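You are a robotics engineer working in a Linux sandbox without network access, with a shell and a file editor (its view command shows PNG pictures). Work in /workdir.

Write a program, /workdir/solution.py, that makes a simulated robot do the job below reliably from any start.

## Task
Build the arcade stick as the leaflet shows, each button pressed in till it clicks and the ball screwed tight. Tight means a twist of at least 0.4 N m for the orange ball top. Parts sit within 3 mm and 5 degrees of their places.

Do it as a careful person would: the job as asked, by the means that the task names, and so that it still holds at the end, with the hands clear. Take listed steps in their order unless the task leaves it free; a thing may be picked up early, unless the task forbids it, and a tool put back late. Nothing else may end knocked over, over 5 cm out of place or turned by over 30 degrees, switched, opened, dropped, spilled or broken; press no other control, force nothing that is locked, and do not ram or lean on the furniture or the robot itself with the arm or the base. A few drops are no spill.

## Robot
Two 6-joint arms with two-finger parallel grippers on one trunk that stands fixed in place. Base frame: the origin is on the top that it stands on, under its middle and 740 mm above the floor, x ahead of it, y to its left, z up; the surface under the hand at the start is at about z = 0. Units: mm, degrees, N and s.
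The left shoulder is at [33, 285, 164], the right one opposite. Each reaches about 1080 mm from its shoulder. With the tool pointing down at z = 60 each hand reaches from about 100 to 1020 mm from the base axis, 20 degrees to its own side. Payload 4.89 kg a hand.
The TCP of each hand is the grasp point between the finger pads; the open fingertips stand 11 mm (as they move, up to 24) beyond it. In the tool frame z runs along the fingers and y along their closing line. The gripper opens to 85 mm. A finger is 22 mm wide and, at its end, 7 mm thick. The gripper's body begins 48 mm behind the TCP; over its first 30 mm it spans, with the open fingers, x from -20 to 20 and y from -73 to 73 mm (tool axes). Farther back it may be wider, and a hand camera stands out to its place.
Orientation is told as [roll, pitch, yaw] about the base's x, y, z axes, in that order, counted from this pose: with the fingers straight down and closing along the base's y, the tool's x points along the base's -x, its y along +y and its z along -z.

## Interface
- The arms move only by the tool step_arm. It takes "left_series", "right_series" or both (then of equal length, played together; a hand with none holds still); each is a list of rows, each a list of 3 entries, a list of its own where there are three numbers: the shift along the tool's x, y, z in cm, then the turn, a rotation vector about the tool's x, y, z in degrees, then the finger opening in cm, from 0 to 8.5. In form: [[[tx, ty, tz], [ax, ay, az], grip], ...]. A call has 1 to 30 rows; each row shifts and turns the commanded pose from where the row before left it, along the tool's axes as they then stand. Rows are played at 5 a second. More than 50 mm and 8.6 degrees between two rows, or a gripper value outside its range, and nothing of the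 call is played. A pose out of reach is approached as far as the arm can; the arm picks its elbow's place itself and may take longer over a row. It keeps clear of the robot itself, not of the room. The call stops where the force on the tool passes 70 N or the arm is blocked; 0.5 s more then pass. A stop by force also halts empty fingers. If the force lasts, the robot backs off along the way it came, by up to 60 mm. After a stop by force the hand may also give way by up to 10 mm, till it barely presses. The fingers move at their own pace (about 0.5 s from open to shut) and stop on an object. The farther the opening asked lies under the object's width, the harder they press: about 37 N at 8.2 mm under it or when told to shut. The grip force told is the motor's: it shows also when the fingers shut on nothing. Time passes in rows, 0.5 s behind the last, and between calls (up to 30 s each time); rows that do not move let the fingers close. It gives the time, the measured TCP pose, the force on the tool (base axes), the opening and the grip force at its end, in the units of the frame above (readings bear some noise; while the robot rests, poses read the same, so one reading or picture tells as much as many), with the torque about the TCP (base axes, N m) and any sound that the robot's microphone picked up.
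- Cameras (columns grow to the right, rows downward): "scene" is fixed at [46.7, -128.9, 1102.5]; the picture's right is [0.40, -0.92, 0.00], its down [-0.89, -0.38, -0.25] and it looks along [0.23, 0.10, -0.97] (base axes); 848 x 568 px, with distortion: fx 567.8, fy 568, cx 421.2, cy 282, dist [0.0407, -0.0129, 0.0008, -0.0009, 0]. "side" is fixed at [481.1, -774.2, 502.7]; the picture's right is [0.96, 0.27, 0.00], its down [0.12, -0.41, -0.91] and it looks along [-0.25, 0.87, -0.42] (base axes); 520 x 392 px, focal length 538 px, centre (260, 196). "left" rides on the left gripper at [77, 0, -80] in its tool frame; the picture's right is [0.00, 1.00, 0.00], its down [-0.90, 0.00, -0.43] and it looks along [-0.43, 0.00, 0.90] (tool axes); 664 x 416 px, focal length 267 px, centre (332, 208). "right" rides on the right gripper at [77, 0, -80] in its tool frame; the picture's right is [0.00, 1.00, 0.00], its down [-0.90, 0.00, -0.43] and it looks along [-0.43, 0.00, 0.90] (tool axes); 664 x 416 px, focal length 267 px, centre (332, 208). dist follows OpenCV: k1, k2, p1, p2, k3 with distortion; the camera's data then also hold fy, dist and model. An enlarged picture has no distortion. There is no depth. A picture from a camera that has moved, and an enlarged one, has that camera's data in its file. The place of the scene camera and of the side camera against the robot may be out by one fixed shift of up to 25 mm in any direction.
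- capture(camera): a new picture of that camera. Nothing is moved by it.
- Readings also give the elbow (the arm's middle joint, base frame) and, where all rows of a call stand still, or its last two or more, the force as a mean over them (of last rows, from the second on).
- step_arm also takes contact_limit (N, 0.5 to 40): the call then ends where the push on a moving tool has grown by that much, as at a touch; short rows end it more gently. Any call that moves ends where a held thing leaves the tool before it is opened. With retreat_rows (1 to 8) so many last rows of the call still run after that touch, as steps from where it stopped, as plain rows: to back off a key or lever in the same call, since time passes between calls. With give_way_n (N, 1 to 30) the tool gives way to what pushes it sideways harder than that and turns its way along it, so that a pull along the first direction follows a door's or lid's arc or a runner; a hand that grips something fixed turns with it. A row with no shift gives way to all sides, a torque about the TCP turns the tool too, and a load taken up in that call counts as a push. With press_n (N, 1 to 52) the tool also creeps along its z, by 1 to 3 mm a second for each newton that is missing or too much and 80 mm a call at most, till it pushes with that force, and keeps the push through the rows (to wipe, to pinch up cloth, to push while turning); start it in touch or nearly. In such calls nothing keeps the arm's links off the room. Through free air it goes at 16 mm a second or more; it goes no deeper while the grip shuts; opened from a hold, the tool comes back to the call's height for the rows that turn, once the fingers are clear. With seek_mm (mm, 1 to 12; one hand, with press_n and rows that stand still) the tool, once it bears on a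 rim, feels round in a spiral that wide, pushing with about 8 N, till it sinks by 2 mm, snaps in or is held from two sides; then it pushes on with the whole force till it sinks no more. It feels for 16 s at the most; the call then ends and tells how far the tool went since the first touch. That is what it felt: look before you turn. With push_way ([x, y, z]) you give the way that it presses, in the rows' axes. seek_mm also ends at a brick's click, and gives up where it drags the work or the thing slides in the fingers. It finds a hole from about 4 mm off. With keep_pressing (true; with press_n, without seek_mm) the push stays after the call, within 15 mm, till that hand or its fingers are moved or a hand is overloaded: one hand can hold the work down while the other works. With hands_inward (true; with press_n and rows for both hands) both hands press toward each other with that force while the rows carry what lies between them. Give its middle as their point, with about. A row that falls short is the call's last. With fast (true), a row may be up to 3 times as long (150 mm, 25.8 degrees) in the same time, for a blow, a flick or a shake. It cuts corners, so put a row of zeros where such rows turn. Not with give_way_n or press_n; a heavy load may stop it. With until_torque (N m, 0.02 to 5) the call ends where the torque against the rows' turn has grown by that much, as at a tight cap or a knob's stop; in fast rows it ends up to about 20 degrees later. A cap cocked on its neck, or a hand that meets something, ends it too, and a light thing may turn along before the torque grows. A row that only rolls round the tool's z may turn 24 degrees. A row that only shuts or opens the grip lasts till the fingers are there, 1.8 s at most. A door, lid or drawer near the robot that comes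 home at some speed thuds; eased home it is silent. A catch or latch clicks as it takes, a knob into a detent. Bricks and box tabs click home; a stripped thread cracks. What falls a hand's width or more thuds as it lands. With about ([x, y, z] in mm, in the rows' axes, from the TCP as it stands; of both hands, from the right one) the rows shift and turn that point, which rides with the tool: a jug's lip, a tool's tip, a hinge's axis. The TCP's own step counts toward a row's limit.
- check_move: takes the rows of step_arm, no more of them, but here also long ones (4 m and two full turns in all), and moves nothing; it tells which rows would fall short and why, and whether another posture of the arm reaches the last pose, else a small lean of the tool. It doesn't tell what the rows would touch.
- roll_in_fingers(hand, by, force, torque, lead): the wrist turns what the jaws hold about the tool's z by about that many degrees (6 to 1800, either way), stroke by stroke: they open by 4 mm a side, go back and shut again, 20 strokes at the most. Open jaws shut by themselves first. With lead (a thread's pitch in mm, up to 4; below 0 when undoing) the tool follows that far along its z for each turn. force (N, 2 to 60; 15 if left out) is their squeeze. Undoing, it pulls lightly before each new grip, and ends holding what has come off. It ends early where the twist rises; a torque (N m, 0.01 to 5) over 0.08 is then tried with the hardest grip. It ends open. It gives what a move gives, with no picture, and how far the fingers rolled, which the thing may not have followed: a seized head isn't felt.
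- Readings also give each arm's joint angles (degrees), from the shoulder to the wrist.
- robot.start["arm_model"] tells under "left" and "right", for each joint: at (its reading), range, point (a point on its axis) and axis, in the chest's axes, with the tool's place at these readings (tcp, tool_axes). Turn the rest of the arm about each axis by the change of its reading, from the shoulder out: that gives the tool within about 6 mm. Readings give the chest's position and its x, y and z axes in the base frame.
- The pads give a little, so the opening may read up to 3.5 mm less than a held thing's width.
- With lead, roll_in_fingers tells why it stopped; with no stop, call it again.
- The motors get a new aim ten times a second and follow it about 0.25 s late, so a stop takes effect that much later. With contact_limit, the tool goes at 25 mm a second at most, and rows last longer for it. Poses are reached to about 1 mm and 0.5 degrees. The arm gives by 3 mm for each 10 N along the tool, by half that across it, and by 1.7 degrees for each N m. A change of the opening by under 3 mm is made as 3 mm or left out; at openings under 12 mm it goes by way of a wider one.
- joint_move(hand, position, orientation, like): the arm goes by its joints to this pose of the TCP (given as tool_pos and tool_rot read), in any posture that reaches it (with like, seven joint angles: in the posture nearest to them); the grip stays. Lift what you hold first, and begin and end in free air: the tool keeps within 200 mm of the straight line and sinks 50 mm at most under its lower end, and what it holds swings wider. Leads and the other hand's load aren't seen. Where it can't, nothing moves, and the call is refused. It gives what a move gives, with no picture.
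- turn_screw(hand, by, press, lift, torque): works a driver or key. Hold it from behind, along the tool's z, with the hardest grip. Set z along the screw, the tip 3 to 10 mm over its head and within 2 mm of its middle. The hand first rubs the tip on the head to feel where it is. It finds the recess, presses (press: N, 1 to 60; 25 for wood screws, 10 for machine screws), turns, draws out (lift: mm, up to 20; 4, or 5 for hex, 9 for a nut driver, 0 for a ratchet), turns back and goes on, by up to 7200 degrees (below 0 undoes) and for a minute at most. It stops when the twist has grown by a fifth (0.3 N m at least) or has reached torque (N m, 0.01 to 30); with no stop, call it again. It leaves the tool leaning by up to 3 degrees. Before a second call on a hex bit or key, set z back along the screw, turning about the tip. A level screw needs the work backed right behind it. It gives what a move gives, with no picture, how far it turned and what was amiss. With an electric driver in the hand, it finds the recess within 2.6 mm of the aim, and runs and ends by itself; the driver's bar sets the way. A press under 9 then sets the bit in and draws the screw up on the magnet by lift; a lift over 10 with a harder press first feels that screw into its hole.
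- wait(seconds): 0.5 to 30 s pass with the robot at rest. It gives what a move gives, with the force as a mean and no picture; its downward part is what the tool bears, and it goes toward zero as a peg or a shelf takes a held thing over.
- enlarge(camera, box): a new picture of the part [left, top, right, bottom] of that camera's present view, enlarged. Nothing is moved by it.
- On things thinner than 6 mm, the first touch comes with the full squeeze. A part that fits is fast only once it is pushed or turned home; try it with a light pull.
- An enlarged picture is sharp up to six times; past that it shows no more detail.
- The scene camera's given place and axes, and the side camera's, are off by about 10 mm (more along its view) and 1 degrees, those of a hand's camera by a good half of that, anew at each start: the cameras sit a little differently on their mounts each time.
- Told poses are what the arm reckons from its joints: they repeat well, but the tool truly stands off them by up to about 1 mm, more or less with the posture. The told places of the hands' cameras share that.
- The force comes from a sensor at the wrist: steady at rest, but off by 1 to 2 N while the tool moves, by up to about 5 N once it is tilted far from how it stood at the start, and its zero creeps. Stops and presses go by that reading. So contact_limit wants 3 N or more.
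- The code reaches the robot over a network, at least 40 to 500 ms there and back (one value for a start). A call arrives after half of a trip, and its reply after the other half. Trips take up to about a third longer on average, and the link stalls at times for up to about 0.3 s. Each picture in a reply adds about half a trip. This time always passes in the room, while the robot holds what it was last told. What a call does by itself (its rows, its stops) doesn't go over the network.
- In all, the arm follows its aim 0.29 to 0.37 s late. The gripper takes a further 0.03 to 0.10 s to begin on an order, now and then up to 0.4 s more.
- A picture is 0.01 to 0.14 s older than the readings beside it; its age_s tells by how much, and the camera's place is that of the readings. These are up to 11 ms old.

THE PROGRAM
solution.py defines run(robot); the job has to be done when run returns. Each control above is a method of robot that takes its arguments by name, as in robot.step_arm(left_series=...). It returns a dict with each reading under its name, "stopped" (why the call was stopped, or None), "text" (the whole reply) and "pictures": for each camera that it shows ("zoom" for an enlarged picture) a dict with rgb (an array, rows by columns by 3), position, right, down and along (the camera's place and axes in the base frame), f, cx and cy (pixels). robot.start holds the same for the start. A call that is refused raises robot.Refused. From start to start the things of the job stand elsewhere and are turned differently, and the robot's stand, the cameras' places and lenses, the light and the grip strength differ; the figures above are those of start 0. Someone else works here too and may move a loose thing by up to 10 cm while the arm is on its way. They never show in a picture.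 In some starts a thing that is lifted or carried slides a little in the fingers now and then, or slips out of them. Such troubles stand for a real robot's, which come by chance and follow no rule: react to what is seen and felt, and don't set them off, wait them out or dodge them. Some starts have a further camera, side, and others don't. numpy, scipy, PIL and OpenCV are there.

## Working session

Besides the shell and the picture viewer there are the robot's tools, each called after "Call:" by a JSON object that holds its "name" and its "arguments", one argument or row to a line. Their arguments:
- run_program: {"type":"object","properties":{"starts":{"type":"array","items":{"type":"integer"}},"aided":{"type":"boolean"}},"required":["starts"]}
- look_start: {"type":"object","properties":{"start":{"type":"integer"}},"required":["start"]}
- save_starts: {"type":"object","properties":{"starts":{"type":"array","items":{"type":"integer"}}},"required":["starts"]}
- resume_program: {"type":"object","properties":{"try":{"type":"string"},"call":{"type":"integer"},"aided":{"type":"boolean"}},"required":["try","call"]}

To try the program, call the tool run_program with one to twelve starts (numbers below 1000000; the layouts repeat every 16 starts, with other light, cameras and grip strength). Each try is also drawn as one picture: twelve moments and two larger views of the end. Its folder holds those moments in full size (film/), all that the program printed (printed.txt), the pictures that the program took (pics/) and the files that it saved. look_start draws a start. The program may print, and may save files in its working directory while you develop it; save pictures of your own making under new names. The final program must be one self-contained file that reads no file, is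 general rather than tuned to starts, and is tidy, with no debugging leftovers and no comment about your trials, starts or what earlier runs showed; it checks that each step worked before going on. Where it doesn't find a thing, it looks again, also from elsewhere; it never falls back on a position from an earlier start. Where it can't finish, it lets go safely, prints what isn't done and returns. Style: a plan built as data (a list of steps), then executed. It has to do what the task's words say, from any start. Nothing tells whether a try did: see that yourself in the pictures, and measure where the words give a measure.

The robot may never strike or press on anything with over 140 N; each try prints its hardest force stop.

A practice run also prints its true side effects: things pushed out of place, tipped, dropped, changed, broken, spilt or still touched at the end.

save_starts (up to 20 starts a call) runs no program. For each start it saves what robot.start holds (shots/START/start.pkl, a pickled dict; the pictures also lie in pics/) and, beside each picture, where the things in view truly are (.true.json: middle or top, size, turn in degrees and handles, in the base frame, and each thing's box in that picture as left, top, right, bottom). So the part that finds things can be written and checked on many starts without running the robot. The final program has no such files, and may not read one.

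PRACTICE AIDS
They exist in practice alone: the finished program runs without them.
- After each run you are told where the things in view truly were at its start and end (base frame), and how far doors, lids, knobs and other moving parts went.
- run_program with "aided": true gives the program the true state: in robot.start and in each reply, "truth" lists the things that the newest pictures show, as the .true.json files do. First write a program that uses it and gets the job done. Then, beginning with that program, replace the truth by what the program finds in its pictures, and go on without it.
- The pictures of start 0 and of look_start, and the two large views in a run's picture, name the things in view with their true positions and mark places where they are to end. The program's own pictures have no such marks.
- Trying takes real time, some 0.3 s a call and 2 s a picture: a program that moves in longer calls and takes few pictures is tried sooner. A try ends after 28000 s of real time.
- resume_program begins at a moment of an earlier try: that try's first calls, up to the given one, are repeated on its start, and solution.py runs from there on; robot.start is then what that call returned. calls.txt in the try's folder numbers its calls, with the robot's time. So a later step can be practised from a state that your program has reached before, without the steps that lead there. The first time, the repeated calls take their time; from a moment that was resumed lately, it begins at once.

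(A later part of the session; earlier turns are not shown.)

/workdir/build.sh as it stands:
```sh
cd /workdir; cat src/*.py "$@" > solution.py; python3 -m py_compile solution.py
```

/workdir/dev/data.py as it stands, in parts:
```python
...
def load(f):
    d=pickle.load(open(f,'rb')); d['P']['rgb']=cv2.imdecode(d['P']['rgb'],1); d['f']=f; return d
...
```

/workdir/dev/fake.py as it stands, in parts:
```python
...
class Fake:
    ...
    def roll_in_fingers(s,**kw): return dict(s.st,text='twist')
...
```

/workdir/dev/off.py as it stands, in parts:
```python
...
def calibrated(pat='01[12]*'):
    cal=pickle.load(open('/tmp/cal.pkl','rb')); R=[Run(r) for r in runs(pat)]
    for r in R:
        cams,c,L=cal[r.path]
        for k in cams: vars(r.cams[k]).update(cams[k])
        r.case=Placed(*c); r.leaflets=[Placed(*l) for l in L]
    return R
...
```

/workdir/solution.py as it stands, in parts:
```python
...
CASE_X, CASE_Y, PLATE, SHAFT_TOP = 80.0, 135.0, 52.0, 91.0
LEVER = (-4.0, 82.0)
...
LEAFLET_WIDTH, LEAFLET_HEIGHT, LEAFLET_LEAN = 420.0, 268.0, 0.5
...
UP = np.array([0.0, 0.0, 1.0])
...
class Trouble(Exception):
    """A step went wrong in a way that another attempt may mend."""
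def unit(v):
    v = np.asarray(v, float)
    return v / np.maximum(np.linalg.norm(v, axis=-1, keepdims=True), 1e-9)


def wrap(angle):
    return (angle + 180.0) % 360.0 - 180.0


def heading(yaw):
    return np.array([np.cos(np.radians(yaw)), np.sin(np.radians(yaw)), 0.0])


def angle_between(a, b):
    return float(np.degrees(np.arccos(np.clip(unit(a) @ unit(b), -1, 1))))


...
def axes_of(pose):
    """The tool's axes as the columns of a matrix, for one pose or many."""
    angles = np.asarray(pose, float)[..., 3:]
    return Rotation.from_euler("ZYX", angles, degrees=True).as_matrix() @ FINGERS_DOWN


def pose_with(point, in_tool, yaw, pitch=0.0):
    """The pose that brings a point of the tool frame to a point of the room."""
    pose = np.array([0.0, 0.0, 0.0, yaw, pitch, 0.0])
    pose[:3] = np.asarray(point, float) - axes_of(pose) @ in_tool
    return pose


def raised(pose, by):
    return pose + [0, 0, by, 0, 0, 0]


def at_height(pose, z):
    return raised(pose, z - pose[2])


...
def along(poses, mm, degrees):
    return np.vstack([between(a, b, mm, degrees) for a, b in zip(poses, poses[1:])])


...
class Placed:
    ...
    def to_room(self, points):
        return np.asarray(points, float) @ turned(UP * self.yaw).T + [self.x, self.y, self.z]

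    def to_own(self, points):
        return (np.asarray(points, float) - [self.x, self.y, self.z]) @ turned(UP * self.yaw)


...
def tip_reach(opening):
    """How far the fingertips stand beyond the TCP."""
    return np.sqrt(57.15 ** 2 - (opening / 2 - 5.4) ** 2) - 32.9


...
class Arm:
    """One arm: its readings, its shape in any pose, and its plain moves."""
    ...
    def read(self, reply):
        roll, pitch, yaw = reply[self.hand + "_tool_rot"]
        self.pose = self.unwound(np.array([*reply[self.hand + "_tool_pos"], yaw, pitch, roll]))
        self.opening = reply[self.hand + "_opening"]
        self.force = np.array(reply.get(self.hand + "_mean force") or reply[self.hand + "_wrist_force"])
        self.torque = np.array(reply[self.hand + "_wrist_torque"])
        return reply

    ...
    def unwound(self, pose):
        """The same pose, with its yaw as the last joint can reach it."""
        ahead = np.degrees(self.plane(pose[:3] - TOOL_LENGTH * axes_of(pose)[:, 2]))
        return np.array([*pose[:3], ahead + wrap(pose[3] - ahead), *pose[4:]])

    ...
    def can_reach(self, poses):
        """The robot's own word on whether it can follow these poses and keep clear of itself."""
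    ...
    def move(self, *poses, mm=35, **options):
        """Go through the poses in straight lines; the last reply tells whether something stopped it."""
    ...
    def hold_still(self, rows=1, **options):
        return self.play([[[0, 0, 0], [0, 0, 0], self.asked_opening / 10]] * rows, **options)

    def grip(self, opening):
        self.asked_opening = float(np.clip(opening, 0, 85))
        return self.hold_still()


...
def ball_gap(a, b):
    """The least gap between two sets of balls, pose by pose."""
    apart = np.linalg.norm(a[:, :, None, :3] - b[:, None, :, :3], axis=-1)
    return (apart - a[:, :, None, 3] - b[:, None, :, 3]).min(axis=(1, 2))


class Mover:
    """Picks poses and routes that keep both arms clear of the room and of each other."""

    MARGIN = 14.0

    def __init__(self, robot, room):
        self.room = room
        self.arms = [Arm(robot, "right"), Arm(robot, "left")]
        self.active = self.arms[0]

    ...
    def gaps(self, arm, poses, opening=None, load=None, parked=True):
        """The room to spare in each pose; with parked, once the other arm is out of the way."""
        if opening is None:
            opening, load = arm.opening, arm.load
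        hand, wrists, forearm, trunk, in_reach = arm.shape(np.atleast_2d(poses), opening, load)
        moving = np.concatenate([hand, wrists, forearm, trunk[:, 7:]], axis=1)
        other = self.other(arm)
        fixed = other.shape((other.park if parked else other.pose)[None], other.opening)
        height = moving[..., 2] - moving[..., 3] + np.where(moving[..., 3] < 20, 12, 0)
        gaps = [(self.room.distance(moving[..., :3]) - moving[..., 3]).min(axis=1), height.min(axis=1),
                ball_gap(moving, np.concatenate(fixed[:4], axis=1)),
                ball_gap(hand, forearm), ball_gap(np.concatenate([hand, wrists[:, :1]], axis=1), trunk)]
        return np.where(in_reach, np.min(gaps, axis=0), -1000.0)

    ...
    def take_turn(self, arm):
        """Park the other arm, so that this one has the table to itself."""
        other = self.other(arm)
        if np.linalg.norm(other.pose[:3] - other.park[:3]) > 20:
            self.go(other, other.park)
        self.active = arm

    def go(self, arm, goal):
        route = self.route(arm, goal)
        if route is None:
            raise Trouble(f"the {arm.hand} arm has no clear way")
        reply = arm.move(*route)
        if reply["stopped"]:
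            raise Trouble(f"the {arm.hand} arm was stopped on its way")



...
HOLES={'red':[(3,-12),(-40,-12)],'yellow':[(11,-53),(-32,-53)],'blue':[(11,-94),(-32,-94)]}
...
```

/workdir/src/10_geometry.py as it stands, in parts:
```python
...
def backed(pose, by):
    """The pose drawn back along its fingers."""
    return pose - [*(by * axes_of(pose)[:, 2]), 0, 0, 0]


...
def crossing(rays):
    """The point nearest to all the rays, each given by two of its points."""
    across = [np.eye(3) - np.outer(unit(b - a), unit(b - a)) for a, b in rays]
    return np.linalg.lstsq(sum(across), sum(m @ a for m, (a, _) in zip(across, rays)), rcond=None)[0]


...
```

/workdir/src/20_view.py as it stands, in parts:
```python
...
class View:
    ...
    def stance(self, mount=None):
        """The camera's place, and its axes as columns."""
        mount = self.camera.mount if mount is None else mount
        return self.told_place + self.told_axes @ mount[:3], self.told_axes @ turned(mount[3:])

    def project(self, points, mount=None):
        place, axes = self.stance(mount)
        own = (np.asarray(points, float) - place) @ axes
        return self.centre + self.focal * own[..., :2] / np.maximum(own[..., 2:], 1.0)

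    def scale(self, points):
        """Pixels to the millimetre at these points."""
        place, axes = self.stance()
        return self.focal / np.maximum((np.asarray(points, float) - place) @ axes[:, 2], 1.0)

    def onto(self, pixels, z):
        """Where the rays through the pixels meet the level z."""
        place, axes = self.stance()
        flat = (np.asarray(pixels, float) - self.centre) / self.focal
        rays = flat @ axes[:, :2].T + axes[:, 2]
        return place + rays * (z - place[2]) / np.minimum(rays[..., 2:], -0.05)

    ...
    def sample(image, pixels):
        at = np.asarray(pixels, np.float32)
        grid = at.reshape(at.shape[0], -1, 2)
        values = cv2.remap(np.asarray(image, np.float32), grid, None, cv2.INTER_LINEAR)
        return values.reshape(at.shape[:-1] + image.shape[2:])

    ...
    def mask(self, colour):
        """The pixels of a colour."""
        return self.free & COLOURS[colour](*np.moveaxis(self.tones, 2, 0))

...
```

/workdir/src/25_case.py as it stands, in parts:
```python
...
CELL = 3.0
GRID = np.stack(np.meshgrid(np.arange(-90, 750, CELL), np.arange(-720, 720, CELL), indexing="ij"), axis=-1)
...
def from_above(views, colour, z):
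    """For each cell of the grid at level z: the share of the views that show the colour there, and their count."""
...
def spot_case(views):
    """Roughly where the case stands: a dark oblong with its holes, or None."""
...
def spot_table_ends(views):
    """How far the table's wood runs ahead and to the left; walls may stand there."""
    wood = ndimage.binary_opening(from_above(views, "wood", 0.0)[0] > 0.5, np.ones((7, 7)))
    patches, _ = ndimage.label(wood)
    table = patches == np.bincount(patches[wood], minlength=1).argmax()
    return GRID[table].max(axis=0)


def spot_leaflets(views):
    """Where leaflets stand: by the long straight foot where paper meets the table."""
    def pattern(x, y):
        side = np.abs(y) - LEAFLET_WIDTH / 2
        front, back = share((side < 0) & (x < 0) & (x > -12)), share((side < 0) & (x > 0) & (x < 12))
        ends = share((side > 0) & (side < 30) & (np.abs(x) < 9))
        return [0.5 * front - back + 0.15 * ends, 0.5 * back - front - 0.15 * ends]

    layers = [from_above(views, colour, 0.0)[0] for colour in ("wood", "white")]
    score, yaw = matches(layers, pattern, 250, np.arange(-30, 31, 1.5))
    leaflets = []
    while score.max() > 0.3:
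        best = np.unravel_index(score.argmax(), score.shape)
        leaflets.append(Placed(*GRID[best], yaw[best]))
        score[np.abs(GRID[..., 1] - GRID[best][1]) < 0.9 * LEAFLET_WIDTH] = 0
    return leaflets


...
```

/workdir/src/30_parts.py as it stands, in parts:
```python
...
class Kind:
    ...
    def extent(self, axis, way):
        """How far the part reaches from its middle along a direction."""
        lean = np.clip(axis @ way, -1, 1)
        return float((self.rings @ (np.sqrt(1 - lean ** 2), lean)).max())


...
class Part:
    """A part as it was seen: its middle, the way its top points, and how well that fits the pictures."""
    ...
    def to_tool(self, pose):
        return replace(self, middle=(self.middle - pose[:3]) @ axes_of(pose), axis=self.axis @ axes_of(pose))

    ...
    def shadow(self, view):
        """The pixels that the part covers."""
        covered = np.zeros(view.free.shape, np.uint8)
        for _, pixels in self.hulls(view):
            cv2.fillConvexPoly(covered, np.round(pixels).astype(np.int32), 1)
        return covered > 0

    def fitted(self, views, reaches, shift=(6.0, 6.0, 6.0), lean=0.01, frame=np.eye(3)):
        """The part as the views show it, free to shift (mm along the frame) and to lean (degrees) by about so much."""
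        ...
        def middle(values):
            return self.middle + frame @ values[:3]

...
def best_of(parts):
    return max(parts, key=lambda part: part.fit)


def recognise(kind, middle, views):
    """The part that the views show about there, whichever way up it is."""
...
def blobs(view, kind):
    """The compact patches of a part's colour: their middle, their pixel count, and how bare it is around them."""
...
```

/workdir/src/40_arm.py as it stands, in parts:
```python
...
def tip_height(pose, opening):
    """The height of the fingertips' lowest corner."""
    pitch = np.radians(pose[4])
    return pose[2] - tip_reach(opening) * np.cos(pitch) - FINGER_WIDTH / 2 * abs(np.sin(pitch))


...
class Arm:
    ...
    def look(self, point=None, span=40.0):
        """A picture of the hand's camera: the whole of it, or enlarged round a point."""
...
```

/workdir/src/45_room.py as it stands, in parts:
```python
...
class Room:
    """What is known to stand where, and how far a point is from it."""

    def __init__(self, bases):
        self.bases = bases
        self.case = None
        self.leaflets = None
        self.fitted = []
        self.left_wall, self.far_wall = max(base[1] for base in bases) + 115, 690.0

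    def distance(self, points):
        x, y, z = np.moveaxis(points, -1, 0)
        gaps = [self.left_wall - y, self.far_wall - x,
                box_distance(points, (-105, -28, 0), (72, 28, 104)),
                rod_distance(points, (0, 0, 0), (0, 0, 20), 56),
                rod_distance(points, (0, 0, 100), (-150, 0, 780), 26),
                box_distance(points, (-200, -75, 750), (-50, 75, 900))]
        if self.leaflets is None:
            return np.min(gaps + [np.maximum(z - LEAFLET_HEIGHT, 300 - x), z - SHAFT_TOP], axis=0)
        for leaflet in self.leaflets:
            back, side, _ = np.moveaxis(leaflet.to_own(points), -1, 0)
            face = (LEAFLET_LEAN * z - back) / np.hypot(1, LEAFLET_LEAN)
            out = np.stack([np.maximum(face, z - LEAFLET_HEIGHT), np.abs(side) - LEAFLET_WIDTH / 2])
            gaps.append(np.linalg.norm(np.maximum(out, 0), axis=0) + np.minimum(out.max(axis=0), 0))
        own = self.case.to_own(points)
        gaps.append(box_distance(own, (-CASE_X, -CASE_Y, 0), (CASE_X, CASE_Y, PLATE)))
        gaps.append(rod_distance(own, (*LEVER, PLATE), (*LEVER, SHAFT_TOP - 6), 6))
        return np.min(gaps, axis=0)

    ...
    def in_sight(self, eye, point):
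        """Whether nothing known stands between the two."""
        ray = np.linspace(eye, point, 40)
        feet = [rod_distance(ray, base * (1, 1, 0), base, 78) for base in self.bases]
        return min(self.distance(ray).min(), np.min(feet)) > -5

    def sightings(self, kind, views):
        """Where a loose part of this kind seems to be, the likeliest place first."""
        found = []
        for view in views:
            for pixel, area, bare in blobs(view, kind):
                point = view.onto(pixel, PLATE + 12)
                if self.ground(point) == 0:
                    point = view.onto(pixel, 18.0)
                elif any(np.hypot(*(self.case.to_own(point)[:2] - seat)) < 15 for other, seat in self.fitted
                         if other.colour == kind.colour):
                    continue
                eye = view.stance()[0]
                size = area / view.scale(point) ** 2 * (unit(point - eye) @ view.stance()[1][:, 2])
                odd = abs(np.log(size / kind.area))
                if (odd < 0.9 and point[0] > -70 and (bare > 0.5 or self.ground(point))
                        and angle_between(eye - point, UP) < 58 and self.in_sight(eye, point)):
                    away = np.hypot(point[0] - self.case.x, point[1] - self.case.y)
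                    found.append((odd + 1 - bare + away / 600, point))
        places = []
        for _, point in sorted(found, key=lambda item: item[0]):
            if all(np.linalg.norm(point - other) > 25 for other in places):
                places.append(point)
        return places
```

```bash
cd /workdir && python3 - <<'E'
def sub(f,a,b,cnt=1):
    s=open(f).read(); assert a in s,(f,a); open(f,'w').write(s.replace(a,b,cnt))
sub('src/25_case.py','def spot_leaflets(views):','def spot_leaflets(views, far_wall):')
sub('src/25_case.py','''    leaflets = []
''','''    score[GRID[..., 0] > far_wall - 40] = 0
    leaflets = []
''')
sub('src/45_room.py','''    def __init__(self, bases):
        self.bases = bases
''','''    def __init__(self, bases):
        self.bases = bases
''')
s=open('src/45_room.py').read()
a=s.index('    def sightings(')
s=s[:a]+'''    def is_fitted(self, kind, point):
        """Whether a part of that colour has already been built in there."""
        own = self.case.to_own(point)[:2]
        return any(other.colour == kind.colour and np.hypot(*(own - seat[:2])) < 15 for other, seat in self.fitted)

    def sightings(self, kind, views):
        """Where a loose part of this kind seems to be, each place with a measure of doubt."""
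        for view in views:
            eye, axes = view.stance()
            for pixel, area, bare in blobs(view, kind):
                point = view.onto(pixel, PLATE + 12)
                if not self.ground(point):
                    point = view.onto(pixel, 18.0)
                odd = abs(np.log(area / view.scale(point) ** 2 * (unit(point - eye) @ axes[:, 2]) / kind.area))
                if (odd < 0.9 and point[0] > -70 and (bare > 0.5 or self.ground(point))
                        and angle_between(eye - point, UP) < 58 and self.in_sight(eye, point)
                        and not self.is_fitted(kind, point)):
                    yield odd + 1 - bare + np.hypot(point[0] - self.case.x, point[1] - self.case.y) / 600, point

    def free_spots(self, views, near):
        """Bare places on the table that the views show, the nearest and roomiest first."""
        wood, count = from_above(views, "wood", 0.0)
        room = ndimage.distance_transform_edt((wood > 0.6) & (count > 0))[::5, ::5] * CELL
        spots = GRID[::5, ::5][room > 35]
        cost = np.linalg.norm(spots - near[:2], axis=1) - 5 * np.minimum(room[room > 35], 75)
        return [np.array([*spot, 0.0]) for spot in spots[cost.argsort()]]
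'''
open('src/45_room.py','w').write(s)
E
cat > src/50_mover.py <<'E'
class Mover:
    """Picks poses and routes that keep both arms clear of the room and of each other."""

    MARGIN = 14.0

    def __init__(self, robot):
        self.arms = [Arm(robot, "right"), Arm(robot, "left")]
        self.active = self.arms[0]
        self.room = Room([arm.base for arm in self.arms])

    def other(self, arm):
        return self.arms[1 - self.arms.index(arm)]

    def gaps(self, arm, poses, opening=None, parked=True):
        """The room to spare in each pose; with parked, once the other arm is out of the way."""
        hand, wrists, forearm, trunk, in_reach = arm.shape(np.atleast_2d(poses), opening or arm.opening, arm.held)
        moving = np.concatenate([hand, wrists, forearm, trunk[:, 7:]], axis=1)
        centres, radii = moving[..., :3], moving[..., 3]
        centres = centres + 16 * UP * (radii[..., None] < 20)  # fingers are meant to come close to what lies below
        other = self.other(arm)
        fixed = other.shape((other.park if parked else other.pose)[None], other.opening)
        gaps = [(np.minimum(self.room.distance(centres), centres[..., 2]) - radii).min(axis=1),
                ball_gap(moving, np.concatenate(fixed[:4], axis=1)),
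                ball_gap(hand, forearm), ball_gap(np.concatenate([hand, wrists[:, :1]], axis=1), trunk)]
        return np.where(in_reach, np.min(gaps, axis=0), -1000.0)

    def routes(self, arm, goal):
        start = arm.pose
        low = max(start[2], goal[2], CRUISE + 20 * bool(arm.held))
        for z in [low] + [z for z in (170, 220, 330, 420) if z > low]:
            if z < 450:
                yield [at_height(start, z), at_height(goal, z), goal]
        first, last = (at_height(pose, max(pose[2], 160)) for pose in (start, goal))
        yield [first, last, goal]
        hubs = [np.array([x, y, z, (start[3] + goal[3]) / 2, 0, 0]) for x in (250, 350, 450, 550)
                for y in range(-300, 301, 100) for z in (170, 340, 480, 620)]
        for hub in sorted(hubs, key=lambda h: np.linalg.norm(h - first) + np.linalg.norm(h - last)):
            yield [first, hub, last, goal]

    def route(self, arm, goal, then=()):
        """A clear way to the goal, from where the arm can also reach the further poses; or None."""
        need = min(self.MARGIN, self.gaps(arm, [arm.pose, goal], parked=False).min() - 1)
        if need < -100 or self.gaps(arm, goal, parked=False)[0] < -8:
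            return None
        clear = (route for route in self.routes(arm, goal)
                 if self.gaps(arm, along([arm.pose, *route], 15, 6), parked=False).min() >= max(need, -15))
        return next((route for route in islice(clear, 6) if arm.can_reach([*route, *then])), None)

    def take_turn(self, arm):
        """Park the other arm, so that this one has the table to itself."""
        other = self.other(arm)
        if np.linalg.norm(other.pose[:3] - other.park[:3]) > 20 and not self.try_go(other, other.park):
            raise Trouble(f"the {other.hand} arm has no clear way")
        self.active = arm

    def try_go(self, arm, goal, then=()):
        """Go there if there is a clear way."""
        route = self.route(arm, goal, then)
        if route and arm.move(*route)["stopped"]:
            raise Trouble(f"the {arm.hand} arm was stopped on its way")
        return route is not None

    def rise(self, arm, z=CRUISE):
        if arm.pose[2] < z - 2:
            arm.move(at_height(arm.pose, z))


E
cat > src/60_scout.py <<'E'
# ---------------------------------------------------------------- looking

# Rounds over the table: which arm (0 is the right one), and its camera's x, y, z, yaw and pitch at each stop.
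SURVEYS = (
    (0, ((260, -340, 410, 90, 15), (260, -130, 410, 90, 15), (260, 80, 410, 90, 15), (260, 250, 410, 90, 0))),
    (0, ((230, 250, 380, 0, 10), (230, 50, 380, 0, 10), (230, -150, 380, 0, 10), (380, -330, 440, -90, 10))),
    (1, ((260, 200, 410, -90, 30), (260, 0, 410, -90, 15), (260, -200, 410, -90, 0), (380, 100, 420, -180, 10))),
)
CASE_REACHES = (16, 12, 8, 4, 2, 1.2, 1.2)


class Scout:
    """Finds and measures things with the hands' cameras."""

    def __init__(self, mover):
        self.mover, self.room = mover, mover.room
        self.rounds = cycle(SURVEYS)
        self.overview, self.recent = [], deque(maxlen=4)
        self.spent = []

    def survey(self):
        """Look over the table anew, each time from other places."""
        index, stops = next(self.rounds)
        arm = self.mover.arms[index]
        self.use(arm)
        arm.grip(WIDE_OPEN)
        poses = [arm.unwound(pose_with(stop[:3], arm.camera.place, *stop[3:])) for stop in stops]
        self.overview = [arm.look() for pose in poses if self.mover.try_go(arm, pose)]
        self.recent.clear()

    def learn_room(self):
        """Find the case, the walls and the leaflets."""
        views = []
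        for _ in 2 * SURVEYS:
            self.survey()
            views += self.overview
            self.room.case = spot_case(views)
            if self.room.case and self.calibrate(self.mover.active):
                self.room.far_wall, self.room.left_wall = np.maximum(spot_table_ends(views),
                                                                     (self.room.far_wall, self.room.left_wall))
                self.room.leaflets = spot_leaflets(views, self.room.far_wall)
                self.overview = views
                return
            self.room.case = None
        raise Trouble("the case was not found")

    def circle_case(self, arm, heights):
        """Views of the case with the hand turned three ways over its middle, at each height."""
        case, views = self.room.case, []
        yaws = sorted(arm.side * np.array([-100, -20, 60]), key=lambda yaw: abs(yaw - arm.pose[3]))
        yaws = sorted(yaws, reverse=yaws[0] > np.mean(yaws))
        for z in heights:
            views += [arm.look() for yaw in yaws if self.mover.try_go(arm, np.array([case.x, case.y, z, yaw, 0, 0]))]
            yaws.reverse()
        return views

    def calibrate(self, arm):
        """Learn from the case's outline how the camera sits on its mount."""
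        views = self.circle_case(arm, (260, 145))
        if len(views) >= 3:
            case, _ = fit_case(views, self.room.case, CASE_REACHES, arm.camera)
            if arm.camera.calibrated:
                self.room.case = case
        return arm.camera.calibrated

    def use(self, arm):
        """Give this arm the table, with its camera ready."""
        self.mover.take_turn(arm)
        if self.room.case and not arm.camera.calibrated and not self.calibrate(arm):
            self.refind_case(arm)
            raise Trouble(f"the {arm.hand} camera could not be set by the case")

    def refind_case(self, arm):
        views = self.circle_case(arm, (300,))
        case = spot_case(views)
        if case is None:
            raise Trouble("the case was lost from sight")
        self.room.case = fit_case(views, case, CASE_REACHES)[0]

    def measure_case(self, arm):
        """Take the case's place anew from where the hand is; tells whether it still stood about where it was."""
        case, fit = fit_case([arm.look()], self.room.case, (6, 3, 1.5, 1.2))
        if fit > 0.7:
            self.room.case = case
        else:
            self.refind_case(arm)
        return fit > 0.7

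    def outlooks(self, point, slant=28.0, distance=225.0, apart=70.0):
        """Bring a camera to one side of the point after another, and yield its arm at each."""
        yaws = []
        for arm in (self.mover.active, self.mover.other(self.mover.active)):
            stops = []
            for further, yaw in product((1.0, 1.3, 1.7), range(-180, 180, 15)):
                way = np.cos(np.radians(slant)) * UP - np.sin(np.radians(slant)) * heading(yaw)
                eye = point + further * distance * way
                pose = arm.unwound(pose_with(eye, arm.camera.place, yaw, 28 - slant))
                if self.mover.gaps(arm, pose, WIDE_OPEN)[0] > Mover.MARGIN and self.room.in_sight(eye, point):
                    stops.append((further, pose))
            if not stops or not yaws and arm is self.mover.active and np.ptp([pose[3] for _, pose in stops]) < apart:
                continue
            self.use(arm)
            while stops:
                stops.sort(key=lambda stop: 400 * stop[0] + abs(stop[1][3] - arm.pose[3]))
                pose = stops.pop(0)[1]
                if all(abs(wrap(pose[3] - yaw)) >= apart for yaw in yaws) and self.mover.try_go(arm, pose):
                    yaws.append(pose[3])
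                    if arm.opening < WIDE_OPEN - 5:
                        arm.grip(WIDE_OPEN)
                    yield arm

    def inspect(self, kind, place):
        """The loose part of this kind at about that place, seen from two sides; or None."""
        rays, views = [], []
        for arm in islice(self.outlooks(place), 2):
            wide = arm.look()
            self.recent.append(wide)
            seen = sorted((wide.onto(pixel, place[2]) for pixel, _, _ in blobs(wide, kind)),
                          key=lambda point: np.linalg.norm(point - place))
            if seen and np.linalg.norm(seen[0] - place) < 35:
                place = seen[0]
                rays.append((wide.stance()[0], place))
            views.append(arm.look(place))
        if not rays or len(views) < 2:
            return None
        part = recognise(kind, crossing(rays) if len(rays) == 2 else place, views)
        if part.fit < 0.65 or self.room.is_fitted(kind, part.middle):
            return None
        return self.find_flat(part, views) if kind is BALL else part

    def find_flat(self, ball, views):
        """The ball with its axis, which only its flat side and the bore in it give away."""
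        views = views + [arm.look(ball.middle, 28) for arm in
                         islice(self.outlooks(ball.middle, slant=55, distance=190, apart=75), 4)]
        return orient_ball(ball, views)

    def find(self, kind, lead=None):
        """A loose part of this kind: first where the lead points, then wherever one seems to be."""
        for turn in range(12):
            if not self.overview or turn % 3 == 0 and turn:
                self.survey()
            places = [(doubt + 0.6 * sum(other is kind and np.hypot(*(point - spent)[:2]) < 25
                                         for other, spent in self.spent), point)
                      for doubt, point in self.room.sightings(kind, [*self.overview, *self.recent])]
            if lead is None and not places:
                self.overview = []
                continue
            place, lead = min(places, key=lambda item: item[0])[1] if lead is None else lead, None
            part = self.inspect(kind, place)
            if part:
                return part
            self.spent.append((kind, place))
        raise Trouble(f"no {kind.name} was found")

    def at_seat(self, step):
        """The step's part as it sits in or over its seat, in the case's frame; or None."""
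        kind, seat = step.kind.head, self.room.case.to_room(step.seat)
        wides, views = [], []
        for arm in islice(self.outlooks(seat), 2):
            wides.append(arm.look())
            views.append(arm.look(seat + 8 * UP))
        self.recent.extend(wides)
        case, fit = fit_case(wides, self.room.case, (6, 3, 1.5, 1.2))
        if fit < 0.7:
            self.refind_case(self.mover.active)
            raise Trouble("the case had moved")
        self.room.case = case
        part = best_of(Part(kind, case.to_room(step.seat) + rise * UP).fitted(views, (4, 2, 1, 1), lean=step.lean)
                       for rise in np.arange(0, step.guided - step.seat[2] + 6, 5))
        own = replace(part, middle=case.to_own(part.middle))
        return own if part.fit > 0.55 and np.hypot(*(own.middle - step.seat)[:2]) < 4 else None


def orient_ball(ball, views):
    return ball


E
cat > src/70_builder.py <<'E'
# ---------------------------------------------------------------- handling

PITCHES = range(-40, 66, 5)
UPRIGHT = 8.0


@dataclass
class Grasp:
    """A way to take a part: the pose, and by how much the hand must pitch afterwards to stand it upright."""
    arm: Arm
    yaw: float
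    pitch: float
    turn: float

    def pose(self, part, ground):
        """The pose at which to shut the fingers, and whether they have to go right down to the ground."""
        kind = part.kind
        pose = pose_with(part.middle + kind.hold * part.axis, (0, 0, tip_reach(kind.width) - kind.depth),
                         self.yaw, self.pitch)
        short = ground + 1.5 - tip_height(pose, kind.width)
        return self.arm.unwound(raised(pose, max(short, 0))), short > 0 and part.middle[2] - ground < 10


def clutter(balls, part, views, ground):
    """The share of these balls (x, y, z, radius) that every view shows against something else than the ground."""
    points = np.vstack([balls[:, :3] + (balls[:, 3:] + 3) * heading(yaw) for yaw in range(0, 360, 60)])
    free = np.zeros(len(points), bool)
    for view in views:
        bare = view.mask("plate" if ground else "wood") | part.shadow(view)
        free |= view.sample(bare, view.project(points)) > 0.5
    return 1 - free.mean()


class Handler:
    """Takes parts up, keeps an eye on them in the fingers, and puts them down."""

    def __init__(self, mover, scout):
        self.mover, self.scout, self.room = mover, scout, mover.room
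        self.failed = []

    def grasps(self, part):
        """The ways to take a part, the best first."""
        kind, tilt, ground = part.kind, part.tilt, self.room.ground(part.middle)
        if tilt < UPRIGHT or kind is WASHER and tilt < 25:
            ways = [(yaw, pitch, 0.0) for yaw in range(-180, 180, 15) for pitch in (0, 15, 30, 45, -20)]
        else:
            toward = np.degrees(np.arctan2(part.axis[1], part.axis[0]))
            sides = [(toward, -tilt), (toward + 180, tilt)]
            if tilt > 160:
                sides = [(yaw, turn) for yaw in range(-180, 180, 30) for turn in (-180, 180)]
            ways = [(yaw, pitch, turn) for yaw, turn in sides for pitch in PITCHES]
            ways += [(yaw, 0, 0.0) for yaw in range(-180, 180, 15)]
        ranked = []
        for arm, way in product(self.mover.arms, ways):
            grasp = Grasp(arm, *way)
            pose, _ = grasp.pose(part, ground)
            start = backed(pose, 35)
            gap = self.mover.gaps(arm, [pose, start, raised(start, 40), raised(pose, 40),
                                        at_height(pose, CRUISE + 20)], kind.width + 14).min()
            if gap > -6:
                turn = np.clip(grasp.turn, PITCHES[0] - grasp.pitch, PITCHES[-1] - grasp.pitch)
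                fingers = arm.shape(pose[None], kind.width + 14)[0][0, :12]
                ranked.append((3 * min(gap, 8) + 0.3 * min(gap, 25) + 6 * (arm is self.mover.active) - 3 * arm.side
                               - (tilt - abs(turn)) * (tilt >= UPRIGHT) - 0.3 * abs(grasp.pitch)
                               - 25 * (grasp.pitch != 0 and not turn) - abs(wrap(grasp.yaw)) / 60
                               - 40 * clutter(fingers, part, list(self.scout.recent)[-2:], ground)
                               - 8 * sum(np.linalg.norm(pose - other) < 30 for other in self.failed),
                               replace(grasp, turn=turn)))
        return [grasp for _, grasp in sorted(ranked, key=lambda item: -item[0])]

    def approach(self, part):
        """Bring a hand just short of the part, and give the grasp that it is set for."""
        for grasp in self.grasps(part)[:15]:
            arm = grasp.arm
            self.scout.use(arm)
            pose, _ = grasp.pose(part, self.room.ground(part.middle))
            start = backed(pose, 35)
            if abs(arm.asked_opening - part.kind.width - 14) > 1:
                arm.grip(part.kind.width + 14)
            if self.mover.try_go(arm, at_height(start, max(start[2], CRUISE)), then=[start, pose]):
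                self.failed.append(pose)
                if arm.move(start, contact_limit=8)["stopped"]:
                    raise Trouble(f"something stands over the {part.kind.name}")
                return grasp
        raise Trouble(f"the {part.kind.name} is out of reach")

    def pick(self, part):
        """Take the part and lift it; gives the grasp."""
        kind, ground = part.kind, self.room.ground(part.middle)
        grasp = self.approach(part)
        arm = grasp.arm
        shape = kind.head if ground and part.bottom < ground - 5 else kind
        seen = replace(part, kind=shape).fitted([arm.look(part.middle)], (5, 3, 1.5, 1), shift=(6, 6, 0.01))
        if seen.fit < 0.55:
            raise Trouble(f"the {kind.name} is no longer where it was")
        part = replace(seen, kind=kind)
        pose, low = grasp.pose(part, ground)
        arm.move(backed(pose, 25))
        touched = arm.move(raised(pose, -5 * low), mm=8, contact_limit=5)["stopped"]
        if touched and np.linalg.norm(arm.pose[:3] - pose[:3]) > 7:
            raise Trouble(f"the fingers met something beside the {kind.name}")
        if touched:
            arm.move(raised(arm.pose, tip_reach(kind.width) - tip_reach(arm.opening) + 0.3))
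        arm.grip(kind.width - kind.squeeze)
        if not arm.squeezes:
            arm.grip(kind.width + 14)
            raise Trouble(f"the fingers shut beside the {kind.name}")
        arm.held = part.to_tool(arm.pose)
        arm.held.middle[1] = 0
        self.failed.pop()
        self.scout.spent.append((kind, part.middle))
        self.mover.rise(arm, CRUISE + 20)
        return grasp

    def check_hold(self, arm):
        """Measure anew how the part sits in the fingers."""
        kind, tool = arm.held.kind, axes_of(arm.pose)
        if not arm.squeezes:
            arm.held, self.scout.overview = None, []
            raise Trouble(f"the {kind.name} slipped out of the fingers")
        part = arm.held.to_room(arm.pose)
        views = [arm.look(part.middle, 34)]
        slid = best_of(replace(part, middle=part.middle + slide * tool[:, 2]).fitted(
            views, (3, 1.5, 1), shift=(0.05, 1.5, 4), frame=tool) for slide in (0, 5, 10, -5))
        free = slid.fitted(views, (4, 2, 1, 1), shift=(2, 2, 4), lean=5 * (kind is not BALL) + 0.01, frame=tool)
        seen = free if free.fit > slid.fit + 0.15 else slid
        if seen.fit > 0.5:
            arm.held = seen.to_tool(arm.pose)

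    def put_down(self, arm, pitch):
        """Set the part on a bare place with the hand at this pitch, and give that place."""
        kind, views = arm.held.kind, [*self.scout.overview, *self.scout.recent]
        for spot in self.room.free_spots(views, arm.pose[:3])[:150]:
            for yaw in sorted(range(-180, 180, 30), key=lambda yaw: abs(wrap(yaw - arm.pose[3]))):
                pose = arm.unwound(pose_with(spot, arm.held.middle, yaw, pitch))
                pose = raised(pose, -min(arm.held.to_room(pose).bottom, tip_height(pose, kind.width)))
                above = at_height(pose, CRUISE + 20)
                if (self.mover.gaps(arm, [pose, backed(pose, 35), above], kind.width + 14).min() > 9
                        and self.mover.try_go(arm, above, then=[pose])):
                    self.check_hold(arm)
                    arm.move(raised(pose, 20))
                    arm.move(raised(pose, -8), mm=5, contact_limit=3)
                    place = arm.held.to_room(arm.pose).middle
                    self.let_go(arm, kind.width + 14)
                    arm.move(backed(arm.pose, 35), mm=15)
                    self.mover.rise(arm)
                    return place
        raise Trouble(f"there is no bare place for the {kind.name}")

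    @staticmethod
    def let_go(arm, opening):
        arm.grip(opening)
        arm.held = None

    def fetch(self, kind, lead=None):
        """Get a part of this kind into a hand, upright along the fingers; gives that arm."""
        for _ in range(6):
            grasp = self.pick(self.scout.find(kind, lead))
            if not grasp.pitch and not grasp.turn and (kind is WASHER or grasp.arm.held.tilt > 180 - UPRIGHT - 1):
                return grasp.arm
            lead = self.put_down(grasp.arm, grasp.pitch + grasp.turn if grasp.turn else grasp.pitch)
        raise Trouble(f"the {kind.name} could not be stood upright")


# ---------------------------------------------------------------- building

@dataclass(frozen=True)
class Step:
    """One part to build in. Heights are those of its middle.

    It meets its hole or the shaft at mouth, cannot go astray below guided, and ends at seat (in the case's frame).
    """
    kind: Kind
    seat: tuple
    mouth: float
    guided: float
    fastening: str = ""
    lean: float = 0.01


class Builder:
    """Carries out the steps of the plan."""

    ATTEMPTS = 8
    TIGHT = 0.55

    def __init__(self, robot):
        self.robot = robot
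        self.mover = Mover(robot)
        self.room = self.mover.room
        self.scout = Scout(self.mover)
        self.handler = Handler(self.mover, self.scout)

    def prepare(self):
        for arm in self.mover.arms:
            self.mover.rise(arm, LEAFLET_HEIGHT + 67)
        self.scout.learn_room()

    def hover(self, arm, seat, in_tool, z):
        """Bring a point of the tool over the seat, fingers down; gives the hand's yaw."""
        case = self.room.case
        poses = [at_height(arm.unwound(pose_with(case.to_room(seat), in_tool, case.yaw + turn)), z)
                 for turn in sorted(range(-180, 180, 30), key=abs)]
        for pose in poses:
            low = at_height(pose, seat[2] + 30)
            if self.mover.gaps(arm, pose)[0] > Mover.MARGIN and self.mover.try_go(arm, pose, then=[low]):
                return pose[3]
        raise Trouble("the hand cannot get over the case")

    def insert(self, arm, step):
        """Set the held part into its hole or over the shaft."""
        def over_seat(z):
            return arm.unwound(pose_with(self.room.case.to_room([*step.seat[:2], z]), arm.held.middle, yaw))

        def height():
            return arm.held.to_room(arm.pose).middle[2]

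        yaw = self.hover(arm, step.seat, arm.held.middle, CRUISE + 20)
        self.handler.check_hold(arm)
        if not self.scout.measure_case(arm):
            raise Trouble("the case had moved")
        for _ in range(2):
            arm.move(over_seat(step.mouth + 12))
            self.handler.check_hold(arm)
            if not self.scout.measure_case(arm):
                raise Trouble("the case had moved")
            arm.move(over_seat(step.mouth + 3))
            end = over_seat(step.seat[2] + 1)
            end = raised(end, max(PLATE + 4 - tip_height(end, step.kind.width), 0))
            arm.move(end, mm=5, contact_limit=4)
            if arm.pose[2] > end[2] + 2:
                arm.hold_still(3, press_n=5, seek_mm=2.5)
                if height() < step.guided and arm.pose[2] > end[2] + 2 and step.fastening != "screw":
                    arm.move(at_height(arm.pose, end[2]), mm=5, contact_limit=4)
            self.handler.check_hold(arm)
            if height() < step.guided:
                return
            self.mover.rise(arm, arm.pose[2] + 12)
        self.mover.rise(arm, CRUISE + 20)
        self.lead = self.handler.put_down(arm, 0)
        raise Trouble(f"the {step.kind.name} did not go in")

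    def press(self, arm, step):
        """Push the button home with the shut fingers; tells whether it clicked."""
        seat = self.room.case.to_room(step.seat)
        home = seat[2] + step.kind.extent(UP, UP) + tip_reach(0)
        if np.hypot(*(arm.pose - [*seat, 0, 0, 0])[:2]) > 4 or abs(arm.pose[4]) > 2:
            self.hover(arm, step.seat, np.zeros(3), CRUISE)
        above = np.array([*seat[:2], home + 20, arm.pose[3], 0, 0])
        arm.move(at_height(arm.pose, above[2]), above)
        arm.grip(0)
        for force in (20, 32):
            text = arm.move(at_height(above, home - 0.45 * force), mm=5, contact_limit=force)["text"]
            text += arm.move(above)["text"]
            if "snap" in text or "click" in text:
                return True
        return False

    def screw(self, arm, step):
        """Screw the ball down; tells whether it came tight."""
        if not arm.held:
            arm.grip(step.kind.width + 14)
            yaw = self.hover(arm, step.seat, np.zeros(3), CRUISE + 30)
            ball = self.room.case.to_room([*step.seat[:2], self.seen.middle[2]])
            pose = arm.unwound(pose_with(ball, (0, 0, tip_reach(step.kind.width) - step.kind.depth), yaw))
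            if arm.move(pose, mm=8, contact_limit=5)["stopped"]:
                raise Trouble("the fingers did not get round the ball")
        arm.held = None
        for _ in range(4):
            reply = arm.read(self.robot.roll_in_fingers(hand=arm.hand, by=1080, force=15, torque=self.TIGHT, lead=1.0))
            arm.asked_opening = min(arm.opening, WIDE_OPEN)
            if "rose to the torque" in reply["text"]:
                return True
        return False

    def attempt(self, step, again):
        """One go at a step; tells whether the part is then seen to be home."""
        arm = self.mover.active
        self.seen = self.scout.at_seat(step) if again and not arm.held else None
        if self.seen is None:
            lead, self.lead = self.lead, None
            arm = arm if arm.held else self.handler.fetch(step.kind, lead)
            self.insert(arm, step)
            if step.fastening != "screw":
                self.handler.let_go(arm, step.kind.width + 7)
        arm = self.mover.active
        fast = getattr(self, step.fastening)(arm, step) if step.fastening else True
        self.mover.rise(arm, CRUISE + 30)
        part = self.scout.at_seat(step)
        if part is None or np.linalg.norm(part.middle - step.seat) > 2.2 or part.tilt > 5:
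            raise Trouble(f"the {step.kind.name} is not home")
        if not fast and step.fastening == "screw":
            raise Trouble("the ball is not tight")

    def build(self, step):
        """Do one step, trying again as long as that may help."""
        self.lead = None
        for attempt in range(self.ATTEMPTS):
            try:
                self.attempt(step, attempt > 0)
            except (Trouble, self.robot.Refused) as trouble:
                print(f"{step.kind.name}: {trouble}")
                self.mover.rise(self.mover.active, CRUISE + 20)
            else:
                self.room.fitted.append((step.kind, step.seat))
                return
        raise Trouble(f"gave up on the {step.kind.name}")

    def withdraw(self):
        """Let go of whatever is held, and lift the hands clear."""
        arm = self.mover.active
        if arm.held:
            try:
                self.handler.put_down(arm, 0)
            except (Trouble, self.robot.Refused):
                arm.move(at_height(arm.pose, 20), mm=10, contact_limit=3)
                self.handler.let_go(arm, WIDE_OPEN)
        self.mover.rise(arm, 250)


E
cat > src/80_plan.py <<'E'
# ---------------------------------------------------------------- the plan

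def button_step(kind, hole):
    return Step(kind, (*hole, 45.0), mouth=67.0, guided=63.0, fastening="press")


PLAN = [
    *(button_step(kind, hole) for kind, hole in zip((RED, RED, YELLOW, YELLOW, BLUE, BLUE, WHITE), HOLES)),
    Step(SLEEVE, (*LEVER, 67.0), mouth=106.0, guided=88.0),
    Step(WASHER, (*LEVER, 53.0), mouth=92.0, guided=78.0, lean=3.0),
    Step(BALL, (*LEVER, 97.0), mouth=106.5, guided=103.5, fastening="screw"),
]


def run(robot):
    builder, to_do = Builder(robot), list(PLAN)
    try:
        builder.prepare()
        while to_do:
            builder.build(to_do[0])
            to_do.pop(0)
    except (Trouble, robot.Refused) as trouble:
        print(f"Stopped: {trouble}. Not done: {', '.join(step.kind.name for step in to_do)}.")
    else:
        print("The arcade stick is built.")
    builder.withdraw()
E
cat > dev/spy.py <<'E'


# ======================= dev harness
import builtins, json, pickle, time, traceback, functools
np.set_printoptions(precision=1,suppress=True,linewidth=200)
def log(*a):
    with open('log.txt','a') as f: builtins.print(*a,file=f)
def print(*a): log('SAY',*a); builtins.print(*a)
STACK=[]
class Spy:
    def __init__(s,r):
        s.r=r; s.start=r.start; s.Refused=r.Refused; s.n=0; s.last=dict(r.start); s.seen=r.start.get('truth')
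    def __getattr__(s,name):
        def f(**kw):
            r=getattr(s.r,name)(**kw); s.n+=1
            if r.get('truth'): s.seen=r['truth']
            h='left' if ('left_series' in kw or kw.get('hand')=='left' or kw.get('camera')=='left') else 'right'
            if r.get('time_s') is not None:
                s.last=r
                extra=[l[:300] for l in r['text'].split('\n') if not l.startswith(('left_','right_','chest','time_s','head','left joints','right joints'))]
                extra=['LIMIT' if 'changed by as much' in l else l for l in extra]
                ser=kw.get(h+'_series')
                log(' ',s.n,h[0],name[:4],len(ser) if ser else '',*[f'{k}={v}' for k,v in kw.items() if 'series' not in k and k!='hand'],'t',r['time_s'],r[h+'_tool_pos'],r[h+'_tool_rot'],'F',r[h+'_wrist_force'],'Tz',r[h+'_wrist_torque'][2],'op',r[h+'_opening'],r[h+'_finger_force'],*extra)
            elif name=='check_move' and 'fall short' in r['text']: log(' ',s.n,r['text'][:260])
            elif r.get('pictures'):
                P=dict(list(r['pictures'].values())[0]); P['rgb']=cv2.imencode('.png',P['rgb'])[1]; tag=(STACK[-1] if STACK else '')+('Z' if name=='enlarge' else 'W')+' '+CUR[0]
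                cam=[a.camera for a in B[0].mover.arms if a.hand==h][0]
                pickle.dump(dict(P=P,tag=tag,hand=h,kw=kw,truth=r.get('truth'),pos=s.last[h+'_tool_pos'],rot=s.last[h+'_tool_rot'],opening=s.last[h+'_opening'],cam=dict(vars(cam))),open(f'p{s.n:04d}.pkl','wb'))
                log(' ',s.n,'pic',h[0],tag)
            return r
        return f
CUR=['']; B=[None]
def show(x):
    if isinstance(x,Part): return f'<{x.kind.name} {x.middle} ax{np.round(x.axis*100).astype(int)} fit{x.fit:.2f}>'
    if isinstance(x,Kind): return x.name
    if isinstance(x,Step): return f'{x.kind.name}{x.seat}'
    if isinstance(x,Arm): return x.hand
    if isinstance(x,Grasp): return f'<{x.arm.hand} yaw{x.yaw:.0f} p{x.pitch} turn{x.turn:.0f}>'
    if isinstance(x,Placed): return f'<{x.x:.1f} {x.y:.1f} {x.yaw:.2f}>'
    if isinstance(x,float): return f'{x:.2f}'
    if isinstance(x,(list,tuple)): return ' '.join(show(y) for y in x if not isinstance(y,(View,Camera)))
    return str(x)
def traced(f,name,method,extra=None):
    def g(*a,**k):
        if method: STACK.append(name)
        if name=='build': CUR[0]=a[1].kind.name; log('STEP',show(a[1]))
        try: r=f(*a,**k)
        finally:
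            if method: STACK.pop()
        log('#',name,show(a[1:]) if method else '','->',show(r),show(extra(*a)) if extra else ''); return r
    return g
for c,ns in ((Scout,'survey learn_room calibrate refind_case measure_case inspect find_flat at_seat'),(Handler,'approach pick check_hold put_down'),(Builder,'build insert press screw')):
    for n in ns.split():
        ex={'check_hold':lambda s,a:a.held,'pick':lambda s,p:s.mover.active.held,'calibrate':lambda s,a:a.camera.mount,'learn_room':lambda s:[s.room.leaflets,s.room.far_wall,s.room.left_wall]}.get(n)
        setattr(c,n,traced(getattr(c,n),n,True,ex))
fit_case=traced(fit_case,'fit_case',False); recognise=traced(recognise,'recognise',False)
_init=Builder.__init__
def _i(s,r): B[0]=s; _init(s,r)
Builder.__init__=_i
_run=run
def run(robot):
    try: _run(Spy(robot))
    except Exception: log(traceback.format_exc()); builtins.print('EXC')
E
./build.sh dev/spy.py
cat > /tmp/t9.py <<'E'
exec(open('/workdir/solution.py').read())
class F: start=pickle.load(open('/workdir/shots/0/start.pkl','rb'))
M=Mover(F)
for i,stops in SURVEYS:
    a=M.arms[i]; print([round(M.gaps(a,a.unwound(pose_with(s[:3],a.camera.place,*s[3:])))[0]) for s in stops])
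for a in M.arms:
  for c in ((300,85),(300,-15),(250,-15),(250,35)):
    print(a.hand,c,[round(M.gaps(a,np.array([*c,z,a.side*y,0,0.]))[0]) for z in (145,260) for y in (-100,-20,60)])
E
cd /tmp && python3 /tmp/t9.py
```

```text
[17, 17, 17, 17]
[17, 17, 17, 17]
[-10, 17, 17, -26]
right (300, 85) [-75, -40, -70, -3, -3, -3]
right (300, -15) [-75, -40, -70, -3, -3, -3]
right (250, -15) [-26, 7, -20, -1, 17, 2]
right (250, 35) [-26, 7, -20, -1, 17, 2]
left (300, 85) [-75, -40, -70, -6, -6, -6]
left (300, -15) [-75, -40, -70, -3, -3, -3]
left (250, -15) [-26, 7, -20, -1, 17, 2]
left (250, 35) [-26, 7, -20, -4, -4, -4]
```

```bash
cd /workdir && python3 - <<'E'
s=open('src/60_scout.py').read()
a=s.index('    def learn_room('); b=s.index('    def circle_case(')
s=s[:a]+'''    def learn_room(self):
        """Find the case, the walls and the leaflets: roughly at first, then with the camera calibrated."""
        views = []
        for _ in 2 * SURVEYS:
            self.survey()
            views += self.overview
            case = spot_case(views)
            if case:
                self.room.furnish(case, views)
                if self.calibrate(self.mover.active):
                    self.room.furnish(self.room.case, views)
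                    self.overview = views
                    return
                self.room.furnish(None, views)
        raise Trouble("the case was not found")

'''+s[b:]
s=s.replace("(1, ((260, 200, 410, -90, 30), (260, 0, 410, -90, 15), (260, -200, 410, -90, 0), (380, 100, 420, -180, 10))),","(1, ((260, 340, 410, -90, 15), (260, 130, 410, -90, 15), (260, -80, 410, -90, 15), (260, -250, 410, -90, 0))),")
open('src/60_scout.py','w').write(s)
s=open('src/45_room.py').read()
s=s.replace('''        self.case = None
        self.leaflets = None
        self.fitted = []
        self.left_wall, self.far_wall = max(base[1] for base in bases) + 115, 690.0
''','''        self.fitted = []
        self.case, self.leaflets = None, []
        self.far_wall, self.left_wall = 680.0, max(base[1] for base in bases) + 115

    def furnish(self, case, views):
        self.case = case
        self.far_wall, self.left_wall = np.maximum(spot_table_ends(views), (self.far_wall, self.left_wall))
        self.leaflets = spot_leaflets(views, self.far_wall)
''').replace("if self.leaflets is None:","if self.case is None:")
open('src/45_room.py','w').write(s)
E
./build.sh dev/spy.py
```

```text
(no output)
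```

Call:
{"name": "run_program", "arguments": {
  "starts": [0],
  "aided": true
}}

```text
start 0: the program ran to its end; ended at 165 s after 147 calls; force stops 0; side effects: none; picture: runs/013_start0/film.png
truly, at the start (base frame, mm): lever sleeve middle [426.0, 174.0, 15.0], turned 111.0 degrees; dust washer middle [297.0, 354.0, 23.0], turned -88.0 degrees; small white button middle [96.0, 116.0, 15.0], turned -126.0 degrees; orange ball top middle [233.0, 444.0, 17.0], turned -169.0 degrees; red arcade button middle [258.0, -115.0, 15.0], turned -64.0 degrees; red arcade button middle [267.0, -196.0, 15.0], turned -107.0 degrees; yellow arcade button middle [381.0, -230.0, 15.0], turned 19.0 degrees; yellow arcade button middle [197.0, -85.0, 15.0], turned 170.0 degrees; blue arcade button middle [425.0, -114.0, 15.0], turned -49.0 degrees; blue arcade button middle [86.0, -138.0, 15.0], turned -104.0 degrees; arcade stick leaflet middle [592.0, 26.0, 133.0], turned -84.0 degrees; keypad leaflet middle [604.0, -510.0, 133.0], turned -90.0 degrees; brass nut middle [375.0, -290.0, 6.0], turned -90.0 degrees; brass nut middle [375.0, -345.0, 6.0], turned -90.0 degrees; switch plate middle [413.0, -510.0, 17.0], turned -90.0 degrees; arcade stick case middle [300.0, 85.0, 46.0], turned -90.0 degrees
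truly, at the end (base frame, mm): lever sleeve middle [426.0, 174.0, 15.0], turned 111.0 degrees; dust washer middle [297.0, 354.0, 23.0], turned -88.0 degrees; small white button middle [96.0, 116.0, 15.0], turned -126.0 degrees; orange ball top middle [233.0, 444.0, 17.0], turned -169.0 degrees; red arcade button middle [303.0, 73.0, 45.0], turned -56.0 degrees; red arcade button middle [267.0, -196.0, 15.0], turned -107.0 degrees; yellow arcade button middle [381.0, -230.0, 15.0], turned 19.0 degrees; yellow arcade button middle [197.0, -85.0, 15.0], turned 170.0 degrees; blue arcade button middle [425.0, -114.0, 15.0], turned -49.0 degrees; blue arcade button middle [86.0, -138.0, 15.0], turned -104.0 degrees; arcade stick case middle [300.0, 85.0, 46.0], turned -90.0 degrees; arcade stick leaflet middle [592.0, 26.0, 133.0], turned -84.0 degrees; peg board middle [297.0, 354.0, 13.0], turned -88.0 degrees
red button: the case had moved
red button: the case had moved
red button: the case had moved
red button: the case had moved
red button: the case had moved
red button: the case had moved
red button: the case had moved
red button: the case had moved
Stopped: gave up on the red button. Not done: red button, red button, yellow button, yellow button, blue button, blue button, white button, sleeve, washer, ball top.
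```

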